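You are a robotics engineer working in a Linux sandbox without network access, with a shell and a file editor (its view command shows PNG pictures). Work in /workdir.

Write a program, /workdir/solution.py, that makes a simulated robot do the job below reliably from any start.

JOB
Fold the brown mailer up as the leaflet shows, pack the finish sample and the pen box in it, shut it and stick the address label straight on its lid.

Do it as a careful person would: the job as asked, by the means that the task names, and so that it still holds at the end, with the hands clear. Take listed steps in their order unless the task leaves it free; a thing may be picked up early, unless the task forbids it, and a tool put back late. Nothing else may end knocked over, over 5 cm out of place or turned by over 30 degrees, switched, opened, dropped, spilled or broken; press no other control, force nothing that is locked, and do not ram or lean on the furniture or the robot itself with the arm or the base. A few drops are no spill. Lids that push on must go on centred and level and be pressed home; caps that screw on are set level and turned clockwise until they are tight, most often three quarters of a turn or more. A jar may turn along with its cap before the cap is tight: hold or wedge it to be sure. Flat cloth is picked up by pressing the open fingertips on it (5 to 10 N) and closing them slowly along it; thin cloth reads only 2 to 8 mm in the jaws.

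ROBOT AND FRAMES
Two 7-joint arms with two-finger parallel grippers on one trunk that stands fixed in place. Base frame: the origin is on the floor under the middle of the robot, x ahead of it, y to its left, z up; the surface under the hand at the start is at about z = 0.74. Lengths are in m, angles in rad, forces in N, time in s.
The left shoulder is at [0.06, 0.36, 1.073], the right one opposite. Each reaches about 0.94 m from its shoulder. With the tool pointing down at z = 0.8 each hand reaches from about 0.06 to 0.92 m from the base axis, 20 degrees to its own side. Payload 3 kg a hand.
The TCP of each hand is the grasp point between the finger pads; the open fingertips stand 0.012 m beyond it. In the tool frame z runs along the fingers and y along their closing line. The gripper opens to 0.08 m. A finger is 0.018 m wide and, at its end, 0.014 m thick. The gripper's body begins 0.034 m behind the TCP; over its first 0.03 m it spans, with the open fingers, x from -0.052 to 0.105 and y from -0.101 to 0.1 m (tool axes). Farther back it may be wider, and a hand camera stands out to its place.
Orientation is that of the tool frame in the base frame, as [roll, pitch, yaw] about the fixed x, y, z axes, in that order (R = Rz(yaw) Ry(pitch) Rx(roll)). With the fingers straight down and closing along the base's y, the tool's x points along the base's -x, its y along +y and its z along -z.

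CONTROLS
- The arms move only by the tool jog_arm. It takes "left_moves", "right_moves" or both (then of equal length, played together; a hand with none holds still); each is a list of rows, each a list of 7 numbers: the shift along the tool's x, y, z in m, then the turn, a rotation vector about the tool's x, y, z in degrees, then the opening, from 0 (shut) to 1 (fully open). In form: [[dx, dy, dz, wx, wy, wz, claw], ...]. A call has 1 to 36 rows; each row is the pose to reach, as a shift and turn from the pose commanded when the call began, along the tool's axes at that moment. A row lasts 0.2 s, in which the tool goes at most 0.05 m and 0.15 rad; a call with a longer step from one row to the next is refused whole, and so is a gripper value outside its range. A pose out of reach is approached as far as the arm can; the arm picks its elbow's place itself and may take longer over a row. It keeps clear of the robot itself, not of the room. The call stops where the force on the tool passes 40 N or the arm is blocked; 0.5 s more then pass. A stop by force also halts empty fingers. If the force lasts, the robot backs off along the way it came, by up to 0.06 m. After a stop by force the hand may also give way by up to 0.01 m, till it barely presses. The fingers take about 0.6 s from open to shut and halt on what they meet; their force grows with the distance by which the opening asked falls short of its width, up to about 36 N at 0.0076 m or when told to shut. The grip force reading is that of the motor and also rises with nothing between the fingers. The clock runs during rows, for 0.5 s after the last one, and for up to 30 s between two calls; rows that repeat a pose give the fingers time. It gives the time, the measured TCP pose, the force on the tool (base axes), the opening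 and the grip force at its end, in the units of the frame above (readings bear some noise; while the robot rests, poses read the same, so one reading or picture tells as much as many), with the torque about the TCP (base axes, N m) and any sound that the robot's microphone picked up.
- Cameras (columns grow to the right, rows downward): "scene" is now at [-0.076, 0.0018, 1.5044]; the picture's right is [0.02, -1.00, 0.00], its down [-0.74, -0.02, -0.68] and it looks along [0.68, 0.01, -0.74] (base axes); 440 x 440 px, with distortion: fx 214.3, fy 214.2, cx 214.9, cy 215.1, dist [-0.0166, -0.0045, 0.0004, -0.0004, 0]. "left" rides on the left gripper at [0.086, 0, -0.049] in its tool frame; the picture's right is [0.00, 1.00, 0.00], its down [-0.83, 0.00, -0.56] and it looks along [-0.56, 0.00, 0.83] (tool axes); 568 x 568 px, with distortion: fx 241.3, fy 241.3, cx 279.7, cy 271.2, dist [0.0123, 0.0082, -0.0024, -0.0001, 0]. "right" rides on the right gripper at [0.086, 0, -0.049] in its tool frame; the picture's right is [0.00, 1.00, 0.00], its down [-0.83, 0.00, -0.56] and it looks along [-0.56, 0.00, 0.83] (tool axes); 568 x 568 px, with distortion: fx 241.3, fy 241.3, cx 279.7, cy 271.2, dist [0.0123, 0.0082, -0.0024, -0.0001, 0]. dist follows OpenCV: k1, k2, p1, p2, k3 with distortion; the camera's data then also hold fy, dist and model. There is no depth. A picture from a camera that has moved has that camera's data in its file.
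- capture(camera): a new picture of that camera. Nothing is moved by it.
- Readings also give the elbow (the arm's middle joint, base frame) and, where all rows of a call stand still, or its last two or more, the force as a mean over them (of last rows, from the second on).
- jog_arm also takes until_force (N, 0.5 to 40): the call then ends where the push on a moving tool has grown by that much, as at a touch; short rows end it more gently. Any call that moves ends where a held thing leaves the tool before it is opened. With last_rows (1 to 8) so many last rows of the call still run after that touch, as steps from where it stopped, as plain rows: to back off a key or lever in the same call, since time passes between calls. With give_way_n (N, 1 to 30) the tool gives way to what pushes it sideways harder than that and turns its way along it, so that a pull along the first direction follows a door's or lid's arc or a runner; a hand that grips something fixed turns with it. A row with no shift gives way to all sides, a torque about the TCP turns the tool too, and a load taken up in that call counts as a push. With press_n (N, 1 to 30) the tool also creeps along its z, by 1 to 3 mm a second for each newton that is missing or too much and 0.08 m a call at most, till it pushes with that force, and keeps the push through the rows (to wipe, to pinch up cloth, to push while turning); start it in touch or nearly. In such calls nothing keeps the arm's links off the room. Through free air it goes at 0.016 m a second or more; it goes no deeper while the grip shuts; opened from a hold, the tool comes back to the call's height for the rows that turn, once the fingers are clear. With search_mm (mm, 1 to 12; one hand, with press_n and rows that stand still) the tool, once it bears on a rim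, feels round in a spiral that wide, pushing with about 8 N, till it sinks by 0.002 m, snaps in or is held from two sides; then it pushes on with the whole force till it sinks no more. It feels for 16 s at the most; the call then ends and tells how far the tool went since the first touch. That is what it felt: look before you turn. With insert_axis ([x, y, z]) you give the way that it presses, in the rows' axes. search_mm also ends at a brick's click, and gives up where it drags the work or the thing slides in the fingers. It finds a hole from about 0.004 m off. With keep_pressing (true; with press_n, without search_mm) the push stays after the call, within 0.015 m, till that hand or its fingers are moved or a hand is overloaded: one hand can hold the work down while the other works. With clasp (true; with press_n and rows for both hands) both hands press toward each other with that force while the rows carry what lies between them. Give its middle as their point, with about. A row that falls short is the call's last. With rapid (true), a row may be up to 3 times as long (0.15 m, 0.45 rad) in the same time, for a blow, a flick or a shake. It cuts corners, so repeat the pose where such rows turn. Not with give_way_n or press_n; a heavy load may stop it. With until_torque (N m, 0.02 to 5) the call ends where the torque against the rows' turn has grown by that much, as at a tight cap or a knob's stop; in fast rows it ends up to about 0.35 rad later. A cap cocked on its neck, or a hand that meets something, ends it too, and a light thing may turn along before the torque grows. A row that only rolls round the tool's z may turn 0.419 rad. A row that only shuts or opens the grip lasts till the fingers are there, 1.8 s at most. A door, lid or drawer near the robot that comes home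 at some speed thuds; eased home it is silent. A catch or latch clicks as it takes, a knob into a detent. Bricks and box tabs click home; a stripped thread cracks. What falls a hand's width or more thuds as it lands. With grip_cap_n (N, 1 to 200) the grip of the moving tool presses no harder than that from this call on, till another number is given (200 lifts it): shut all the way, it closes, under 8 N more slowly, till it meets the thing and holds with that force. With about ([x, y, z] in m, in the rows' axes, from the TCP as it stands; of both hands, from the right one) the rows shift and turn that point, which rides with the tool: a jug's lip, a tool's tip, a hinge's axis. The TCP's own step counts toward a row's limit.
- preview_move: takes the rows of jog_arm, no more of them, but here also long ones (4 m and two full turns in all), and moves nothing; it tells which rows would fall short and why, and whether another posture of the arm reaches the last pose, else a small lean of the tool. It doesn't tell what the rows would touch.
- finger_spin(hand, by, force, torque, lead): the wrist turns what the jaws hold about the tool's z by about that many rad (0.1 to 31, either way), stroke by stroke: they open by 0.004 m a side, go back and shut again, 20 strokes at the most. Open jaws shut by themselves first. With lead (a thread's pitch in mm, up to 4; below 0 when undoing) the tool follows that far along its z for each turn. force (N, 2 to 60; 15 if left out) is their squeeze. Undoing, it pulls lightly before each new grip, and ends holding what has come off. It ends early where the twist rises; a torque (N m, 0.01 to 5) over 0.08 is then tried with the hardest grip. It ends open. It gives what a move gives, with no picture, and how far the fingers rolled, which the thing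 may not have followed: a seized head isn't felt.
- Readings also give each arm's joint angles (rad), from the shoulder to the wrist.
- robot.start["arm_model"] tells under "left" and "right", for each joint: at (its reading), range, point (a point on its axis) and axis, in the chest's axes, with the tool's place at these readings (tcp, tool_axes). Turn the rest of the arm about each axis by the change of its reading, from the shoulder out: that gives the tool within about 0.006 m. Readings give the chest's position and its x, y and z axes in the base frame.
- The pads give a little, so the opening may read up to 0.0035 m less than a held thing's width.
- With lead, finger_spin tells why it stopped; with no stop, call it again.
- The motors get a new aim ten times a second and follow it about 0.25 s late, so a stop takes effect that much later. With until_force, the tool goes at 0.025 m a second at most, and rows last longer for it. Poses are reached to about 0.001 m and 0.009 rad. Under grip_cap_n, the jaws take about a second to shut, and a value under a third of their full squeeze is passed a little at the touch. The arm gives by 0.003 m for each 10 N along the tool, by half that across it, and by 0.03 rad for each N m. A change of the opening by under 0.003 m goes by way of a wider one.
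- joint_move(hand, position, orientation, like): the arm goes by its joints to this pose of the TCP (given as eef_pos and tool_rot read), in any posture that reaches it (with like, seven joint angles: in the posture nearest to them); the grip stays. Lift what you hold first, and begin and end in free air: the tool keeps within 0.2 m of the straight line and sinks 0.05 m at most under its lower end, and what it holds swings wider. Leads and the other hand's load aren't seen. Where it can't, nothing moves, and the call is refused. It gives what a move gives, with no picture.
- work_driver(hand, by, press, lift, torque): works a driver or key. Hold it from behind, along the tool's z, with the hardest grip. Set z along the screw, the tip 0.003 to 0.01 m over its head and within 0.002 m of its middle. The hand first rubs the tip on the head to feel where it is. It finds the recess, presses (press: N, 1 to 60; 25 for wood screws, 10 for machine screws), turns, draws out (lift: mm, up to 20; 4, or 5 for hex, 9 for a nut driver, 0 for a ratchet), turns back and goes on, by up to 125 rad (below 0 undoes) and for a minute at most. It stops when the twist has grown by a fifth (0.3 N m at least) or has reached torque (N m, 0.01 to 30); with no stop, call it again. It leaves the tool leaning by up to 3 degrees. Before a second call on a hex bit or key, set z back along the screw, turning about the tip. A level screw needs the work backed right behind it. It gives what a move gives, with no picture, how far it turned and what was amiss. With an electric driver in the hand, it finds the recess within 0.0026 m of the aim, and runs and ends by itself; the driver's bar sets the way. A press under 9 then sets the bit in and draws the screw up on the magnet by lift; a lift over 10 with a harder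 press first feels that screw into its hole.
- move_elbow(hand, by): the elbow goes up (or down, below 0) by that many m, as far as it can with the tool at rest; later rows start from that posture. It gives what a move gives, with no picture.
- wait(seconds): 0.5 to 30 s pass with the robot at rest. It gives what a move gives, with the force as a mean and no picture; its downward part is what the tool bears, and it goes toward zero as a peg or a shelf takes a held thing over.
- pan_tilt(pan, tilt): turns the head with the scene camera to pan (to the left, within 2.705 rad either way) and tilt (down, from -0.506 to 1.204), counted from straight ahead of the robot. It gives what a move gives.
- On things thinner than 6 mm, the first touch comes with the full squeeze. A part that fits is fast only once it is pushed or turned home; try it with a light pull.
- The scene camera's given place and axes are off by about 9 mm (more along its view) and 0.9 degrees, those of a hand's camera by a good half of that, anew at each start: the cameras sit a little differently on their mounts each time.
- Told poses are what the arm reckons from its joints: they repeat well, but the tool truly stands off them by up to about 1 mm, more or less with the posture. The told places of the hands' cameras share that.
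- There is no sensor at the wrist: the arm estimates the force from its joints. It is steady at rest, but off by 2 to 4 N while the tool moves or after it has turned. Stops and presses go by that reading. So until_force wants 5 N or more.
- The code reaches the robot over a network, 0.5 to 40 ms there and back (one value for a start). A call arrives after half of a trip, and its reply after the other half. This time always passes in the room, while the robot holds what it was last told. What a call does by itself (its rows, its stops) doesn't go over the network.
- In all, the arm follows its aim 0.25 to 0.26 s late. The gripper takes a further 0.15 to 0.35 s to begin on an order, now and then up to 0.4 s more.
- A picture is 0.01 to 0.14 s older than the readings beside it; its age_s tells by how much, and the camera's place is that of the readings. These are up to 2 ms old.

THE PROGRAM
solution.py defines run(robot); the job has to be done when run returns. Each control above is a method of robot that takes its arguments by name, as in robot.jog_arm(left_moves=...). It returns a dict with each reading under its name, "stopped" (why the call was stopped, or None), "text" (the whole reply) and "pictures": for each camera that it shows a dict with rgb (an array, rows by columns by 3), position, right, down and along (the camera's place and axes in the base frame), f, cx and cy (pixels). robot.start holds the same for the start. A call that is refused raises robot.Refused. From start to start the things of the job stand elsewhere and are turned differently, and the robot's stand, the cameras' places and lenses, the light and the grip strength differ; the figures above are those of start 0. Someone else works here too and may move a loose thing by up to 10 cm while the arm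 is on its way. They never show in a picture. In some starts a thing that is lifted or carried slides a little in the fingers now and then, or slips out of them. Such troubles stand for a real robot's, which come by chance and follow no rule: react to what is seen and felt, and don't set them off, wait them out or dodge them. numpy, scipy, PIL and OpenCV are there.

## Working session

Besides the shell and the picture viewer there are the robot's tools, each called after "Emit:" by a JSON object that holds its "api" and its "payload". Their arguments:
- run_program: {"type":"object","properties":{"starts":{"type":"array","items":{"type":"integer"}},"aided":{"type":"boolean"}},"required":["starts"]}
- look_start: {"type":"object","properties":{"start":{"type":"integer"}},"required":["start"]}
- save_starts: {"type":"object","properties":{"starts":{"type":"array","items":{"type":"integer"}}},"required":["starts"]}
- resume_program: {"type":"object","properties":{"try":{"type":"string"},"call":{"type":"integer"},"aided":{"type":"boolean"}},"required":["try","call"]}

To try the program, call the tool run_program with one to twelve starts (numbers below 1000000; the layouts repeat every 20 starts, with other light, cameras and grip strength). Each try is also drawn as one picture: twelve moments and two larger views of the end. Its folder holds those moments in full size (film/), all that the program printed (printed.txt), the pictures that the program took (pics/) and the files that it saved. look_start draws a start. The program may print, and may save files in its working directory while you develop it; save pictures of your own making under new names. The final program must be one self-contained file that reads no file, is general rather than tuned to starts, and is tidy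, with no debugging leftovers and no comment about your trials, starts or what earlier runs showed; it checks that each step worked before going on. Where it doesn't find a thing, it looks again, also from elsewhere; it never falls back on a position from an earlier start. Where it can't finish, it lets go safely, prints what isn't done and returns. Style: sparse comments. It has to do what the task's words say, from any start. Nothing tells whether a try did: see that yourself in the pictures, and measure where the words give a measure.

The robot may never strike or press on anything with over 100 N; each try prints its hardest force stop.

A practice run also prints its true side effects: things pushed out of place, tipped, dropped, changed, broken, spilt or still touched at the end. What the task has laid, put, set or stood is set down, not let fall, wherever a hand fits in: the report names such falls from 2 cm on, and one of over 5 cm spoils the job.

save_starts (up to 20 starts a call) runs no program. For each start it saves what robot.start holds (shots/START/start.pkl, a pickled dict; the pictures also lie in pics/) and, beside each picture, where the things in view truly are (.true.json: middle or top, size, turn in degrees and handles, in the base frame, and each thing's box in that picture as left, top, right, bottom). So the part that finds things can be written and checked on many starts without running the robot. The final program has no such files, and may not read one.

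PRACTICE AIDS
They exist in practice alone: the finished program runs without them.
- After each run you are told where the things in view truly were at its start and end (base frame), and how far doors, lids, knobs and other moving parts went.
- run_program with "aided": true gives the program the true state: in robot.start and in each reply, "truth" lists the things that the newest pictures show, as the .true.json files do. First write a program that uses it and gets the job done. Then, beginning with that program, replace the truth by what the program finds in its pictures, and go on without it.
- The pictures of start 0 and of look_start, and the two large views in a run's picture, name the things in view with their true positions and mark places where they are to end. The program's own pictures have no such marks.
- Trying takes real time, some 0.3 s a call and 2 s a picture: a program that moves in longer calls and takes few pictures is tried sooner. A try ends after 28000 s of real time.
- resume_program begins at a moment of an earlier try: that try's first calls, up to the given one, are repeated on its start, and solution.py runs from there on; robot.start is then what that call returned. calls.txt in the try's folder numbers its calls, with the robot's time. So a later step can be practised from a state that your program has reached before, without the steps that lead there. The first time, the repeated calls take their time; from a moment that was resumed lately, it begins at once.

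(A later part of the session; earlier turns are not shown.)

View /workdir/pics/a.png

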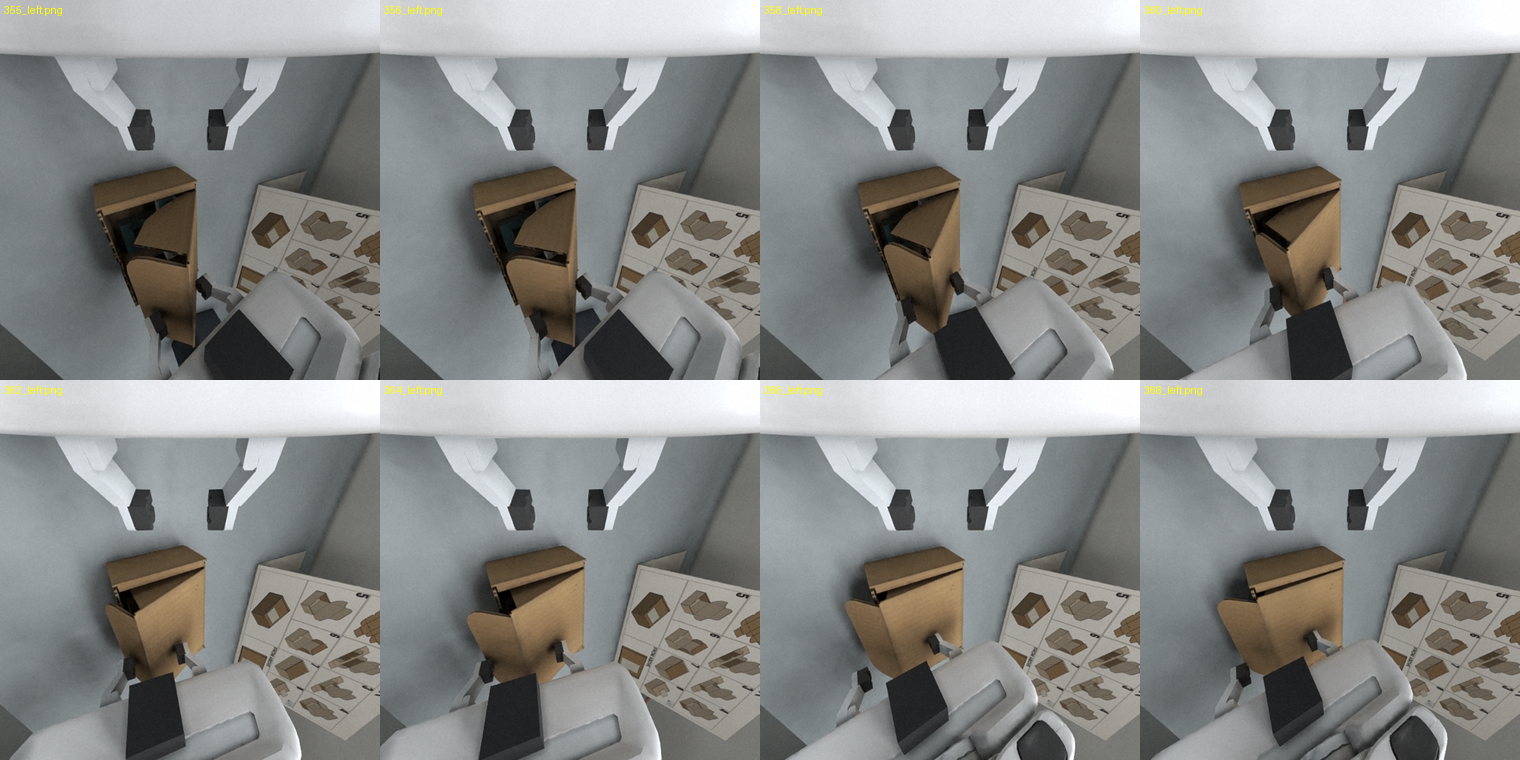

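```bash
cd /workdir && ls && wc -l dev/*.py && cat dev/close.py
```

```text
__pycache__
b.sh
dev
dm.py
ed.py
fake.py
geo.py
go.sh
kin.py
lay.py
lay.txt
lg
mk.sh
mock.py
mont.py
names.py
off.py
old
pics
probe.py
runs
shots
solution.py
start0
t1.py
t10.py
t2.py
t3.py
t4.py
t5.py
t6.py
t7.py
t8.py
t9.py
tr.py
v1.py
v2.py
vis.py
   65 dev/aid.py
   66 dev/aid2.py
  202 dev/base.py
  177 dev/cell.py
  145 dev/close.py
   55 dev/drag.py
   54 dev/e1.py
   11 dev/e2.py
   20 dev/e3.py
   13 dev/e4.py
   10 dev/e5.py
  183 dev/front.py
   95 dev/label.py
  113 dev/main.py
  134 dev/pack.py
  174 dev/sides.py
   13 dev/tmp.py
  222 dev/vision.py
 1752 total
HINGE = np.array([0, 53, 60.7])


def wing_grip(F, side, angle, g=0):
    u, v = 44 * cs(angle)
    return F.pose(HINGE + [side * (72 + u), -v - 2, 58], rot('z', -side * angle) * leaning(side, 10), g)


def wing_pose(F, side, u, v, g, lid=88):
    """The inner finger's pad, u outside the wing's crease and v inside the lid, which stands open by `lid`."""
    R = rot('x', 90 - lid)
    return on_pad(F, HINGE + R.apply([side * (72 + u), -v, 62]), R * from_side(side, 25), g, [0, -1, -1])


def both(pose, F, *rows):
    return {HAND[side]: [pose(F, side, *row) for row in rows] for side in HAND}


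def approach(A, poses, height):
    """Brings the hands over poses(F) and looks again from there, until they find the mailer where it was."""
    for _ in range(3):
        F = A.F
        hover(A, poses(F), height)
        if A.locate().near(F, 8, 4):
            break
    return A.F


def take_wings(A):
    def grips(F):
        return {HAND[side]: wing_grip(F, side, 0, 40) for side in HAND}

    F = A.F
    hover(A, {HAND[side]: F.pose([side * 170, -20, 100], plumb(-90), 40) for side in HAND}, 0)
    hover(A, {HAND[side]: grips(F)[HAND[side]].shifted(F.R.apply([side * 80, 0, 50])) for side in HAND}, 0)
    for _ in range(3):
        F = approach(A, grips, 180)
        for h in HANDS:
            A.swivel(h, 0)
        A.go({h: P.up(45) for h, P in grips(F).items()})
        if not A.move(grips(F), v=100):
            A.go(both(wing_grip, F, (0,)))
            if all(A.layers(h) == 1 for h in HANDS):
                return F
        A.go({h: A.cmd[h].gap(40) for h in HANDS})
    raise Failed("the lid's wings could not be gripped")


def crease_wings(A):
    A.go({'left': lookout(A.F, -1)})
    if not A.locate().near(bench(A, 345), 30, 10):
        settle(A)
    F = take_wings(A)
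    show(A, 'wings', F, L=2)  #dbg
    for side in HAND:
        A.go({HAND[side]: [wing_grip(F, side, a) for a in steps(0, 100, 10)]})
        show(A, 'spun', F, **{'LR'[side > 0] + 'LW': 100})  #dbg
        A.go({HAND[side]: [wing_grip(F, side, a) for a in steps(100, 40, 10)]})
        show(A, 'back', F, **{'LR'[side > 0] + 'LW': 48})  #dbg
    A.go(both(wing_grip, F, (40, 30)))
    A.go({h: A.cmd[h].up(40) for h in HANDS}, v=100)
    A.go({HAND[side]: A.cmd[HAND[side]].shifted(F.R.apply([side * 70, 0, 0])) for side in HAND})
    show(A, 'creased', F, LLW=50, RLW=50)  #dbg
    A.folds.update({'wing left': 40, 'wing right': 40})


def fold_wings(A):
    """Pinches both wings flat against the lid, so that they stay turned in; the left hand keeps its hold."""
    for _ in range(3):
        F = approach(A, lambda F: {HAND[side]: wing_pose(F, side, 80, 12, 56) for side in HAND}, 0)
        A.go(both(wing_pose, F, (45, 12, 56)))
        show(A, 'beside', F)  #dbg
        A.go(both(wing_pose, F, (32, 12, 56), (18, 22, 56), (0, 26, 56), (-15, 22, 56)), v=40)
        show(A, 'in', F, LLW=122, RLW=122)  #dbg
        A.go(both(wing_pose, F, (-15, 21, 26)), v=20)
        A.go(both(wing_pose, F, (-17, 1, 0)), v=15, jump=True)
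        A.wait(0.5)
        show(A, 'pinch', F, LLW=172, RLW=172)  #dbg
        folded = all(A.layers(h) == 2 for h in HANDS)
        leave_wing(A, F, 1, 88)
        if folded:
            A.folds.update({'wing left': 172, 'wing right': 95})
            return
        leave_wing(A, F, -1, 88)
    raise Failed("the lid's wings could not be folded in")


def leave_wing(A, F, side, lid):
    h = HAND[side]
    A.go({h: [wing_pose(F, side, *k, lid) for k in ((-14, 24, 30), (2, 26, 34))]}, v=20)
    A.go({h: wing_pose(F, side, 70, 26, 34, lid)})
    show(A, 'free', F, **{'LR'[side > 0] + 'LW': 95})  #dbg


def on_lid(lid, s):
    """A point (y, z) on the lid's outer face, s from its hinge."""
    return HINGE[1:] + s * cs(180 - lid) + 1.5 * cs(90 - lid)


def on_flap(lid, flap, r):
    return HINGE[1:] + 99.5 * cs(180 - lid) + r * cs(180 - lid + flap) + 1.5 * cs(90 - lid + flap)


def roof(F, lid, flap, r, s):
    """One fingertip on the tuck flap and the other on the lid."""
    front, rear = on_flap(lid, flap, r), on_lid(lid, s)
    y, z = rear - front
    return F.pose([12, *(front + rear) / 2], rot('x', np.degrees(np.arctan2(z, y))) * plumb(0), np.hypot(y, z))


def bend_flap(A):
    def pushing(flap):
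        return on_pad(F, [12, *on_flap(60, flap, 44) + [14, 0]], plumb(0), 46, [0, -1, 0])

    F = A.locate()
    A.go({'left': [wing_pose(F, -1, -15, 1, 0, lid) for lid in steps(88, 60, 7)]})
    show(A, 'tilted', F, L=32)  #dbg
    hover(A, {'right': pushing(-25).shifted(F.R.apply([130, 0, 0]))}, 235)
    hover(A, {'right': pushing(-25)}, 235)
    A.go({'right': [pushing(a) for a in steps(-40, 50, 15)]}, v=60)
    show(A, 'f50', F, TF=50)  #dbg
    A.go({'right': roof(F, 60, 112, 36, 60)}, v=40)
    show(A, 'roof', F, 'left', TF=112)  #dbg
    leave_wing(A, F, -1, 60)
    need(A.bent({'wing left': 100, 'lid': 32, 'flap': 108}), 'the tuck flap could not be bent')


def tuck(A):
    """Steers the tuck flap in behind the front wall and presses the lid home."""
    def pressing(lid, lean):
        return on_pad(F, [12, *on_lid(lid, 52)], rot('x', lean) * plumb(0), 70, [0, 1, 0])

    F = A.F
    for k in ((48, 112, 36, 58), (36, 112, 35, 54), (25, 110, 31, 52)):
        A.go({'right': roof(F, *k)}, v=30)
        show(A, k[0], F, L=92 - k[0], TF=k[1])  #dbg
    A.go({'right': pressing(21, 15)}, v=6, w=8)
    show(A, 'let', F, L=71, TF=104)  #dbg
    A.go({'right': pressing(8, 0)}, v=20)
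    show(A, 'l8', F, L=84, TF=96)  #dbg
    A.move({'right': pressing(0, 0).up(-12)}, v=10, until_force=18)
    show(A, 'home z%.1f' % (A.measured('right').p[2] - 12), F, L=90, TF=90)  #dbg
    A.go({'right': A.cmd['right'].up(60)}, v=60)
    need(A.bent({'wing left': 90, 'wing right': 90, 'back': 91, 'lid': 91, 'flap': 89, 'front': 84}), 'the lid does not stay shut')
    show(A, 'shut', F, BW=91, L=92, TF=88)  #dbg
```

```bash
cd /workdir && cat dev/base.py dev/main.py
```

```text
import re

import cv2
import numpy as np
from scipy.optimize import least_squares
from scipy.spatial.transform import Rotation as Rot

HANDS = ('left', 'right')
HAND = {-1: 'left', 1: 'right'}
SIDE = {-1: ' left', 1: ' right'}
TABLE = 740.0


class Failed(Exception):
    pass


def need(condition, trouble):
    if not condition:
        raise Failed(trouble)


# Lengths are in mm and angles in degrees; heights count from the table top.

def rot(axis, deg):
    return Rot.from_euler(axis, deg, degrees=True)


def cs(deg):
    return np.array([np.cos(np.radians(deg)), np.sin(np.radians(deg))])


def wrap(deg, period=360):
    return (deg + period / 2) % period - period / 2


def steps(a, b, step):
    return np.linspace(a, b, max(1, int(np.ceil(abs(b - a) / step))) + 1)[1:]


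def plumb(camera):
    """Tool pointing down, its camera toward the given bearing."""
    return rot('z', camera) * rot('x', 180)


class Pose:
    def __init__(self, p, R, g=0.0):
        self.p, self.R, self.g = np.array(p, float), R, g

    def shifted(self, d):
        return Pose(self.p + d, self.R, self.g)

    def up(self, h):
        return self.shifted([0, 0, h])

    def back(self, d):
        return self.shifted(self.R.apply([0, 0, -d]))

    def gap(self, g):
        return Pose(self.p, self.R, g)

    def toward(self, other, t):
        turn = Rot.from_rotvec((other.R * self.R.inv()).as_rotvec() * t)
        return Pose(self.p + t * (other.p - self.p), turn * self.R, self.g + t * (other.g - self.g))


class Frame:
    """A place and heading on the table."""

    def __init__(self, x, y, yaw):
        self.o, self.yaw, self.R = np.array([x, y, 0.0]), yaw, rot('z', yaw)

    def point(self, p):
        return self.o + np.asarray(p, float) @ self.R.as_matrix().T

    def local(self, p):
        return (np.asarray(p, float) - self.o) @ self.R.as_matrix()

    def pose(self, p, R, g=0.0, at=(0, 0, 12)):
        """The pose that puts the tool's point `at` on p."""
        R = self.R * R
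        return Pose(self.point(p) - R.apply(np.array(at, float)), R, g)

    def moved(self, x, y, yaw=0.0):
        return Frame(*self.point([x, y, 0])[:2], self.yaw + yaw)

    def near(self, other, distance, turn):
        return np.linalg.norm(self.o - other.o) < distance and abs(wrap(self.yaw - other.yaw)) < turn

    def toward(self, other, t):
        return Frame(*(self.o + t * (other.o - self.o))[:2], self.yaw + t * wrap(other.yaw - self.yaw))


BASE = Frame(0, 0, 0)


class Arms:
    def __init__(self, robot):
        self.robot, self.r, self.clicks = robot, robot.start, 0
        self.cmd = {h: self.measured(h) for h in HANDS}

    def measured(self, h):
        return Pose(np.array(self.r[h + '_eef_pos']) * 1000 - [0, 0, TABLE],
                    Rot.from_euler('xyz', self.r[h + '_tool_rot']), self.r[h + '_finger_gap'] * 1000)

    def layers(self, h):
        """How many thicknesses of card lie between the fingers."""
        return np.digitize(self.measured(h).g, (1, 3.25, 6.5, 20))

    def wait(self, seconds):
        self.r = self.robot.wait(seconds=seconds)
        self.clicks += 'click' in str(self.r.get('heard'))

    def posture(self, h, swivel):
        """The arm's joint angles for its present pose with the upper arm's joint at `swivel` (rad; 0 is elbow up)."""
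        model = {k: np.array(v, float) for k, v in self.robot.start['arm_model'][h].items()}

        def tool(q):
            p, R = model['tcp'], Rot.identity()
            for turn, point in zip(Rot.from_rotvec((model['axis'] * (q - model['at'])[:, None])[::-1]), model['point'][::-1]):
                p, R = point + turn.apply(p - point), turn * R
            return p, R

        def misfit(q):
            p, R = tool(q)
            return np.r_[100 * (p - place), 30 * (R * axes.inv()).as_rotvec(), q[2] - swivel]

        now = np.array(self.r[h + '_joint angles'])
        place, axes = tool(now)
        return least_squares(misfit, now, max_nfev=25).x

    def swivel(self, h, angle):
        """Swings the elbow round in small steps, so that the hand stays where it is."""
        now = self.r[h + '_joint angles'][2]
        for step in steps(now, angle, 0.55) if abs(now - angle) > 0.2 else ():
            self.rejoint(h, self.posture(h, step).tolist())

    def rejoint(self, h, angles):
        """Takes the hand's present pose with other joint angles, if there is a way to them."""
        P = self.cmd[h]
        try:
            self.r = self.robot.joint_move(hand=h, position=((P.p + [0, 0, TABLE]) / 1000).tolist(),
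                                           orientation=P.R.as_euler('xyz').tolist(), like=angles)
        except self.robot.Refused:
            print('REFUSED', h, self.r[h + '_joint angles'], np.round(angles, 1))  #dbg
            return
        if self.r['stopped']:
            self.cmd[h] = self.measured(h).gap(P.g)
            raise Failed('a move was cut short: ' + self.r['stopped'])

    def move(self, paths, v=240, w=42, jump=False, retries=2, **options):
        """Runs the hands through their poses together; returns why they did not get there, or None."""
        paths = {h: [p] if isinstance(p, Pose) else list(p) for h, p in paths.items()}
        last, rows = {h: self.cmd[h] for h in paths}, []
        for i in range(max(map(len, paths.values()))):
            goal = {h: p[min(i, len(p) - 1)] for h, p in paths.items()}
            seconds = max(max(np.linalg.norm(goal[h].p - last[h].p) / v,
                              np.degrees((goal[h].R * last[h].R.inv()).magnitude()) / w) for h in paths)
            if jump:
                last = {h: last[h].gap(goal[h].g) for h in paths}
            rows += [{h: last[h].toward(goal[h], t) for h in paths} for t in steps(0, 1, 0.2001 / max(seconds, 0.1))]
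            last = goal
        for first in range(0, len(rows), 36):
            chunk, moves = rows[first:first + 36], {}
            for h in paths:
                start, inv = self.cmd[h].p, self.cmd[h].R.inv()
                moves[h + '_moves'] = [np.r_[inv.apply(row[h].p - start) / 1000, (inv * row[h].R).as_rotvec(degrees=True),
                                             np.clip(row[h].g / 80, 0, 1)].tolist() for row in chunk]
            self.r = self.robot.jog_arm(**moves, **options)
            self.clicks += 'click' in str(self.r.get('heard'))
            self.cmd.update(chunk[-1])
            short = [h for h in paths if any(key.startswith(h + ' hand out of reach') for key in self.r)]
            if self.r['stopped'] or short:
                print('STOP', self.r['time'], str(self.r['stopped'])[:90], [v for k, v in self.r.items() if 'out of reach' in k], [self.r[h + '_joint angles'] for h in HANDS if short])  #dbg
                for h in HANDS if self.r['stopped'] else short:
                    self.cmd[h] = self.measured(h).gap(self.cmd[h].g)
                shifted = re.search(r'row (\d+).*left the tool', self.r['stopped'] or '')
                if shifted and retries:
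                    rest = rows[first + min(int(shifted[1]), len(chunk)) - 1:]
                    self.cmd.update({h: self.cmd[h].gap(rest[0][h].g) for h in paths})
                    return self.move({h: [row[h] for row in rest] for h in paths}, v + 5, w + 0.5, jump, retries - 1, **options)
                return self.r['stopped'] or 'out of reach'
        return None

    def go(self, paths, v=240, w=42, **options):
        why = self.move(paths, v, w, **options)
        need(not why, 'a move was cut short: %s' % why)

    def grip(self, h, g, **options):
        self.go({h: self.cmd[h].gap(g)}, **options)

    def pinch(self, h):
        """Shuts the fingers and tells whether they hold one panel."""
        self.grip(h, 0)
        return self.layers(h) == 1

    def look(self, camera):
        reply = self.robot.capture(camera=camera)
        self.r = {**self.r, **reply}  #dbg
        return reply['pictures'][camera]




def prepare(A):
    find(A, 'address label')
    pile_up(A)


def lookout(F, side, g=0):
    return F.pose([side * 200, -40, 120], plumb(-90 + side * 45), g)


def bench(A, room):
    """A place for the mailer, at least that far to the left of the label feeder."""
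    return Frame(min(A.edge + 207, 480), np.clip(feeder(A)[1] + room, 105, 250), -90)


def fold_front(A):
    for _ in range(3):
        if catch_front(A, A.F):
            return raise_front(A, A.F)
        align(A)
    raise Failed('the front wall could not be gripped')


def fold_back(A):
    F, G = Frame(A.edge + 7, A.F.o[1], -90), Frame(max(440, A.edge + 100), 125, -62)
    raise_back(A, F, G, catch_flap(A, F))
    A.F, A.folds = G, {'front': 70, 'back': 78, 'lid': 5, 'flap': 5}


def to_bench(A):
    G = bench(A, 385)
    A.go({'left': lookout(G, -1).up(80), 'right': A.cmd['right'].up(100)})
    A.go({'left': lookout(G, -1), 'right': Pose(A.cmd['right'].p, plumb(-90), 44)})
    A.swivel('right', -0.2)
    A.swivel('left', 0)
    carry(A, G, 1)


def left_ears(A):
    A.locate()
    face_ears(A, -1)
    for end in (-1, 1):
        fold_ear(A, -1, end)
        leave_ear(A, -1, end)


def left_wall(A):
    """The wall latches only while front and back stand upright; pinching a right ear to either of them sees to that."""
    close_side(A, bench(A, 385), -1)
    leave_front(A, 1)
    face_ears(A, 1)
    for _ in range(3):
        fold_ear(A, 1, 1)
        press_wall(A, -1)
        leave_ear(A, 1, 1)
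        fold_ear(A, 1, -1)
        press_wall(A, -1)
        if A.clicks:
            break
        leave_ear(A, 1, -1)
    leave_wall(A, -1)
    take_front(A, -1)
    leave_ear(A, 1, -1)


def right_wall(A):
    close_side(A, bench(A, 455), 1)
    for _ in range(3):
        press_wall(A, 1)
        if A.clicks:
            break
    leave_wall(A, 1)


def settle(A):
    """Leaves the box where both hands reach it well."""
    G = bench(A, 345)
    hover(A, {'right': lookout(G, 1)}, 130)
    carry(A, G, -1)
    leave_front(A, -1)
    A.go({'left': lookout(G, -1)})
    A.locate()


JOB = (('finding the things', (survey, prepare)),
       ('folding the mailer', (align, fold_front, fold_back, to_bench, left_ears, left_wall, right_wall, settle)),
       ('packing it', (pack,)),
       ('shutting it', (crease_wings, fold_wings, bend_flap, tuck)),
       ('labelling it', (peel_label, stick_label, press_label)))


def withdraw(A):
    """Sets down what a hand carries, opens the fingers and takes both hands clear."""
    for h in HANDS:
        if A.cmd[h].g == 0 and (A.layers(h) == 4 or 0.15 < A.measured(h).g < 1):
            A.move({h: A.cmd[h].up(min(0, 18 - A.cmd[h].p[2]))}, v=20, until_force=6)
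        P = A.cmd[h].gap(A.measured(h).g + 16)
        A.move({h: P}, grip_cap_n=200)
        A.move({h: [P.back(60), P.back(60).up(60)]}, v=80)


def run(robot):
    A = Cell(robot)
    for done, (_, stages) in enumerate(JOB):
        try:
            for stage in stages:
                stage(A)
        except (Failed, robot.Refused) as trouble:
            print('Not done: %s (%s).' % (', '.join(name for name, _ in JOB[done:]), trouble))
            withdraw(A)
            return
    print('Done: the mailer is folded, packed, shut and labelled.')
```

```bash
cd /workdir && cat dev/cell.py dev/sides.py
```

```text
CAMERAS = (*HANDS, 'scene')
MIDDLE = 45
LOOKS = {'finish sample': ('teal', prism(SAMPLE, -17, 0)),
         'pen box': ('light', prism(PEN_BODY, -0.1, 0)),
         'address label': ('light', prism(LABEL, -0.1, 0))}
TOPS = {'finish sample': (17,), 'pen box': (17, 34), 'address label': (75,)}


class Cell(Arms):
    """The arms, their cameras and what they know of the table: F is the mailer's base, `folds` its creases."""

    def __init__(self, robot):
        super().__init__(robot)
        self.mount = {camera: np.zeros(8) for camera in CAMERAS}
        self.grey = {camera: np.ones(3) for camera in CAMERAS}
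        self.F = self.edge = self.views = None
        self.folds, self.seen, self.places = {}, {}, {}

    def limbs(self, h):
        """Fingers, palm, camera, wrist and forearm, each as the corners of a solid."""
        P = self.measured(h)
        boxes = [(-10, 10, side * P.g / 2, side * (P.g / 2 + 22), -34, 12) for side in SIDE]
        boxes += [(-52, 32, -103, 103, -70, -34), (30, 105, -45, 45, -100, -34), (-65, 65, -80, 80, -280, -70)]
        solids = [P.p + P.R.apply(prism(rect(*box[:4]), *box[4:]).reshape(-1, 3)) for box in boxes]
        elbow = np.array(self.r[h + '_elbow']) * 1000 - [0, 0, TABLE]
        return solids + [np.r_[solids[-1][:4], elbow + 90 * np.r_[np.eye(3), -np.eye(3)]]]

    def see(self, camera):
        hidden = [s for h in HANDS for s in self.limbs(h)[:6 if camera == 'scene' else 3 if camera == h else 5]]
        return View(self.look(camera), self.mount[camera], self.grey[camera], hidden)

    def balance(self, camera, views, places):
        """Takes the table's colour as that camera's grey and returns the views corrected by it."""
        colours = np.concatenate([view.at(view.rgb, places).reshape(-1, 3) for view in views])
        colours = colours[np.isfinite(colours[:, 0])] + 1
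        if len(colours) > 50:
            self.grey[camera] = self.grey[camera] * np.median(colours / colours.mean(1, keepdims=True), 0)
        return [View(view.picture, view.mount, self.grey[camera], view.hands) for view in views]

    def match(self, views, F, folds, reaches=(14, 9, 6, 4, 3)):
        """Fits the mailer and its bent creases to the views; returns how much of its outline agrees, too."""
        def scene(x):
            prisms = [F.moved(*x[:3]).point(p) for p in mailer(dict(zip(folds, x[3:])))]
            return [(view, prisms) for view in views]

        x, share = fit(scene, 'card', [0, 0, 0, *folds.values()], [15, 15, 6] + [5] * len(folds), reaches)
        return share, F.moved(*x[:3]), dict(zip(folds, x[3:]))

    def locate(self, cameras=HANDS):
        views = [self.see(camera) for camera in cameras]
        best = self.match(views, self.F, self.folds)
        if best[0] < 0.75:
            F = sweep(views + [self.see('scene')], mailer(self.folds), self.F)
            best = max(best, self.match(views, F, self.folds, (24, 14, 9, 6, 4, 3)), key=lambda found: found[0])
        need(best[0] > 0.5, 'the mailer is not where or as it should be')
        self.views, (_, self.F, self.seen) = views, best
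        return self.F

    def bent(self, folds):
        """Looks whether these creases now stand at the given angles rather than as they did."""
        before, self.folds = self.folds, {**self.folds, **folds}
        F = self.locate()
        self.folds = max(self.folds, before, key=lambda angles: self.match(self.views, F, angles, (9, 5, 3))[0])
        return self.folds is not before

    def outline(self, view, name, place, top):
        """Fits a thing whose top is at that height to a view; returns the share of its outline found, and its place."""
        colour, shape = LOOKS[name]
        x, share = fit(lambda x: [(view, [place.moved(*x).point(shape + [0, 0, top])])], colour, [0, 0, 0], [10, 10, 10], (12, 8, 5, 3))
        return share, place.moved(*x)


def find_blank(A):
    for _ in range(2):
        view, = A.balance('scene', [A.see('scene')], grid(370, 660, -500, 500, 0, 6))
        score, F = spot(view, 'mailer', grid(100, 940, -600, 600, 3))
        if score > 0.3:
            return view, F
        park(A, *HAND)
    raise Failed('the flat mailer was not found')


def survey(A):
    """Finds the flat blank and, from views of it, how the three cameras really sit; then the table's edge."""
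    flat = mailer({})
    for _ in range(3):
        overview, F = find_blank(A)
        middle, views = F.point([0, MIDDLE, 0]), {h: [] for h in HANDS}
        for ahead, aside, turn in ((0, 170, 80), (-40, 130, -45)):
            goals = {HAND[side]: Pose([max(middle[0], 480) + ahead, middle[1] - side * aside, 230], plumb(180 + side * turn), 80)
                     for side in HAND}
            hover(A, goals, 230)
            for h in HANDS:
                views[h].append(A.see(h))
        table = grid(370, 660, -500, 500, 0, 6)
        table = table[np.linalg.norm(table - middle, axis=2) > 240][None]
        views = {h: A.balance(h, views[h], table) for h in HANDS}

        def scene(x):
            for h, mount in zip(HANDS, x[3:].reshape(2, 8)):
                for view in views[h]:
                    view.mount = mount
            return [(view, [F.moved(*x[:3]).point(p) for p in flat]) for h in HANDS for view in views[h]]

        x, share = fit(scene, 'card', [0] * 3 + 2 * ([0] * 7 + [-0.5]), [25, 25, 6] + 2 * [4, 4, 8, 0.5, 0.5, 0.5, 0.3, 0.5],
                          (30, 20, 14, 9, 6, 4, 3))
        print('survey %.2f' % share, x.round(1).tolist())  #dbg
        if share > 0.8:
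            break
    else:
        raise Failed('the views of the flat mailer do not agree')
    A.F = F.moved(*x[:3])
    A.mount.update(zip(HANDS, x[3:].reshape(2, 8)))

    def from_head(mount):
        overview.mount = mount
        return [(overview, [A.F.point(p) for p in flat])]

    guess = np.r_[overview.axes @ (A.F.o - F.o), np.zeros(5)]
    A.mount['scene'] = overview.mount = fit(from_head, 'card', guess, [8, 8, 16, 0.8, 0.8, 0.8, 0.3, 0.3], (24, 16, 12, 10))[0]
    A.edge = table_edge([overview, *views['left'], *views['right']])
    print('edge %.1f' % A.edge, A.mount['scene'].round(1).tolist())  #dbg
    park(A, *HAND)
    overview = A.see('scene')
    A.places = {name: spot(overview, name, zone(A, name))[1] for name in LOOKS}
    print(*['%s(%.0f %.0f %.0f)' % (n[:3], *ft(P)) for n, P in A.places.items() if P])  #dbg


def zone(A, name):
    """Where to look for a thing."""
    return grid(300, 860, -700, 0, 75) if name == 'address label' else grid(int(A.edge), int(A.edge) + 520, -150, 660, 17)


def facing(I):
    """The same place, its x pointing where the left hand's camera can stand."""
    return I.moved(0, 0, 180) if abs(wrap(I.yaw - 185)) > 90 else I


def inspect(A, view, name, place):
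    """The thing's exact place and the height of its top, if the view shows it near the given place."""
    x, y = place.o[:2].astype(int)
    if name == 'finish sample':
        pen, top = inspect(A, view, 'pen box', place)
        if pen:
            view.hands = view.hands + [pen.point(prism(rect(-56, 56, -13, 13), top - 17, top))]
    tops = TOPS[name]
    score, near = spot(view, name, grid(x - 190, x + 190, y - 190, y + 190, sum(tops) // len(tops)))
    share, near, top = max(((*A.outline(view, name, near, top), top) for top in tops), key=lambda s: s[0]) if score > 0.25 else (0, 0, 0)
    verify(A, name, near, view, '%.2f %.2f top %d' % (score, share, top))  #dbg
    return (near, top) if share > 0.7 else (None, None)


def find(A, name):
    """Brings a hand over the thing and returns its place and height; looks around where it is not at the last known place."""
    side = 1 if name == 'address label' else -1
    h, place = HAND[side], A.places[name]
    lookouts = [(520, 300), (520, 520), (520, 80), (640, 300)]
    untwist(A, side)
    for _ in range(9):
        if place:
            x, y, _ = place.o
            P = Pose([max(x, 520), y, 170], plumb(100), 80) if side > 0 else \
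                Pose([np.clip(x, 380, A.edge + DEPTH - 60), y, 110], plumb(facing(place).yaw), 80)
            hover(A, {h: P}, P.p[2])
            near, top = inspect(A, A.see(h), name, place)
            if near and np.linalg.norm(near.o - place.o) < 35:
                A.places[name] = near
                return near, top
            place = near
        elif lookouts:
            x, y = lookouts.pop(0)
            hover(A, {h: Pose([x, -side * y, 280], plumb(180), 80)}, 280)
            score, place = max((spot(A.see(camera), name, zone(A, name)) for camera in (h, 'scene')), key=lambda s: s[0])
            place = place if score > 0.25 else None
    raise Failed('the %s was not found' % name)


EARS = {-1: 'front ear', 1: 'back ear'}


def from_side(side, pitch):
    """Fingers pointing in from that side and closing along the mailer's y, camera up."""
    return rot('y', side * (90 - pitch)) * plumb(90 + 90 * side)


def ear_pose(F, side, end, u, v, g=72, roll=0):
    """The inner finger's pad, u outside the ear's crease and v inside the front (end -1) or back wall."""
    R = rot('x', -end * roll) * from_side(side, 37)
    return on_pad(F, [side * (80 + u), end * (51.5 - v), 23], R, g, [0, -end, 0])


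def fold_ear(A, side, end):
    """Pushes an ear round its corner and pinches it against its wall, so that it stays turned in."""
    def at(*k):
        return ear_pose(A.F, side, end, *k)

    h = HAND[side]
    e = ('R' if side > 0 else 'L') + ('FE' if end < 0 else 'BE')  #dbg
    for _ in range(3):
        A.go({h: [at(70, -38), at(43, -38)]})
        show(A, 'behind', A.F)  #dbg
        A.go({h: [at(43, -16), at(39, -2), at(28, 9), at(12, 14), at(-13, 16)]}, v=45)
        show(A, 'in', A.F, **{e: 125})  #dbg
        A.go({h: at(-13, 1, 0, 3)}, v=30)
        A.wait(0.5)
        show(A, 'pinch', A.F, **{e: 175})  #dbg
        if A.layers(h) == 2:
            A.folds[EARS[end] + SIDE[side]] = 93
            return
        leave_ear(A, side, end)
    raise Failed('the%s %s could not be folded' % (SIDE[side], EARS[end]))


def leave_ear(A, side, end):
    A.grip(HAND[side], 40)
    A.go({HAND[side]: [ear_pose(A.F, side, end, u, 14) for u in (14, 70)] + [ear_pose(A.F, side, -1, 70, 50)]}, v=90)
    show(A, 'free', A.F, **{('R' if side > 0 else 'L') + ('FE' if end < 0 else 'BE'): 96})  #dbg


def face_ears(A, side):
    hover(A, {HAND[side]: ear_pose(A.F, side, -1, 75, 50)}, 110)
    A.swivel(HAND[side], 0)


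def wall_pose(F, side, x, z, lean=0, g=0):
    """Fingers astride a side wall; x and z give the tip of the inner finger's pad."""
    return on_pad(F, [side * x, -22, z], rot('y', side * lean) * plumb(-90), g, [-side, 0, 0])


def holding(F, side, roll=2):
    return front_grip(F, side, 48, 36, roll, r=45)


def turned(P, F, turn):
    return Pose(P.p, Rot.from_rotvec(F.R.apply(turn), degrees=True) * P.R)


def raise_wall(A, F, side):
    """Lifts the mailer with the other hand, so that a finger gets under the side wall, and bends that up."""
    def under(x, z, lean=50, g=78):
        return on_pad(F, [side * x, -22, z], rot('y', side * lean) * plumb(-90), g, [side, 0, 0])

    h, other, held = HAND[side], HAND[-side], A.cmd[HAND[-side]]
    n = 'R' if side > 0 else 'L'  #dbg
    hover(A, {h: under(222, 25)}, 110)
    A.go({h: under(222, 25)})
    show(A, 'beside', F)  #dbg
    lifted = turned(held, F, [0, -5 * side, 0]).up(32)
    A.go({other: lifted}, v=50)
    A.go({h: under(184, 25)}, v=80)
    show(A, 'under', F)  #dbg
    A.go({other: [lifted.toward(held, 0.5), held], h: [under(*[83, 0] + 102 * cs(a)) for a in (25, 40)]}, v=60)
    show(A, 'down', F, **{n + 'OW': 40})  #dbg
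    A.go({h: [under(*[83, 0] + 104 * cs(a)) for a in steps(40, 92, 10)]}, v=80)
    show(A, 'up', F, **{n + 'OW': 90})  #dbg
    A.go({h: [under(*[83, 61] + 46 * cs(a), 40, 50) for a in steps(90, 190, 15)]}, v=60)
    show(A, 'over', F, BW=80)  #dbg
    A.go({h: [under(55, 100, 45, 50), under(110, 125, 50, 50), wall_pose(F, side, 170, 125, 50)]})
    A.go({h: wall_pose(F, side, 170, 84, 50)})
    show(A, 'off', F, **{n + 'OW': 45})  #dbg
    return A.bent({'outer' + SIDE[side]: 46, 'ridge' + SIDE[side]: 34, 'inner' + SIDE[side]: 24})


def roll_wall(A, F, side):
    """Rolls a side wall over the ears, while the other hand holds the mailer."""
    h, A.clicks = HAND[side], 0
    way = ((112, 86, 50, 50), (82, 88, 45, 52), (56, 76, 40, 52), (49, 60, 22, 46), (52, 42, 8, 37), (60, 26, 0, 28))
    A.go({h: [wall_pose(F, side, *k) for k in way]}, v=45)
    show(A, 'rolled', F, BW=80, FW=90)  #dbg
    A.go({HAND[-side]: turned(A.cmd[HAND[-side]], F, [-2.5, 0, 0]).shifted(F.R.apply([0, 2, 0]))})
    A.go({h: wall_pose(F, side, 79.8, 36)}, v=7, grip_cap_n=14, jump=True)
    A.wait(1)
    show(A, 'shut', F, BW=80, FW=90)  #dbg
    A.move({h: wall_pose(F, side, 79.8, 18)}, v=8, until_force=6)
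    A.go({h: A.cmd[h].up(-1.5)})
    show(A, 'pinch', F, BW=80, FW=90)  #dbg


def press_wall(A, side):
    """Presses the rolled wall down with the palm, and keeps pressing."""
    h = HAND[side]
    if A.cmd[h].p[2] > 22:
        A.move({h: wall_pose(A.F, side, 79.8, 9)}, v=8)
        A.wait(1)
    depth = np.clip((32 - A.r[h + '_ft_force'][2]) / 2.5, 0, max(0, A.cmd[h].p[2] - 14))
    A.move({h: A.cmd[h].up(-depth)}, v=4)
    A.wait(2)
    show(A, 'z%.1f d%.1f' % (A.measured(h).p[2] - 12, depth), A.F, BW=80, FW=90)  #dbg


def leave_wall(A, side):
    h = HAND[side]
    need(A.clicks, 'the%s wall did not click home' % SIDE[side])
    A.go({h: A.measured(h).gap(0)})
    A.grip(h, 36, grip_cap_n=200)
    A.go({h: A.cmd[h].up(60)}, v=120)
    A.folds.update({name + SIDE[side]: 90 for name in ('outer', 'ridge', 'inner', 'front ear', 'back ear')}, back=87, front=86)
    n = 'R' if side > 0 else 'L'  #dbg
    show(A, 'seated', A.F, **{n + 'OW': 90, n + 'WT': 90, n + 'IW': 90})  #dbg


def leave_front(A, side):
    h = HAND[side]
    A.grip(h, 36)
    A.go({h: [A.cmd[h].back(45), A.cmd[h].back(60).shifted(A.F.R.apply([side * 70, -20, 0]))]})


def take_front(A, side):
    """Comes in a little ahead of the front wall, so that the palm passes the lid's wing."""
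    h, ahead = HAND[side], A.F.R.apply([0, -11, 0])
    for _ in range(3):
        hover(A, {h: holding(A.F, side).gap(44).back(80).shifted(ahead)}, 115)
        A.swivel(h, -0.2 * side)
        P = holding(A.locate(), side, 89 - A.folds['front']).gap(44)
        A.go({h: P.back(45).shifted(ahead)}, v=120)
        if not A.move({h: [P.shifted(ahead), P]}, v=80) and A.pinch(h):
            A.go({h: holding(A.F, side)})
            A.folds['front'] = 87
            show(A, 'taken', A.F, FW=88)  #dbg
            return
        leave_front(A, side)
    raise Failed('the front wall could not be gripped')


def carry(A, G, side):
    """Brings the mailer to G by its front wall, and keeps hold of it."""
    h = HAND[side]
    for _ in range(3):
        if A.layers(h) != 1:
            take_front(A, side)
        F, P, A.F = A.F, A.cmd[h], G
        Q = Pose(G.point(F.local(P.p)), G.R * F.R.inv() * P.R)
        A.move({h: [P.up(2), Q.up(2), Q]}, v=120)
        show(A, 'carried', G)  #dbg
        if A.layers(h) == 1:
            return
        leave_front(A, side)
    raise Failed('the mailer keeps slipping from the fingers')


def close_side(A, G, side):
    """Bends a side wall up and rolls it in, with the mailer at G."""
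    for _ in range(3):
        carry(A, G, -side)
        if raise_wall(A, A.locate(), side) and A.layers(HAND[-side]) == 1:
            roll_wall(A, A.F, side)
            need(A.layers(HAND[side]) == 3, 'the%s wall did not roll in' % SIDE[side])
            return
    raise Failed('the%s wall could not be raised' % SIDE[side])
```

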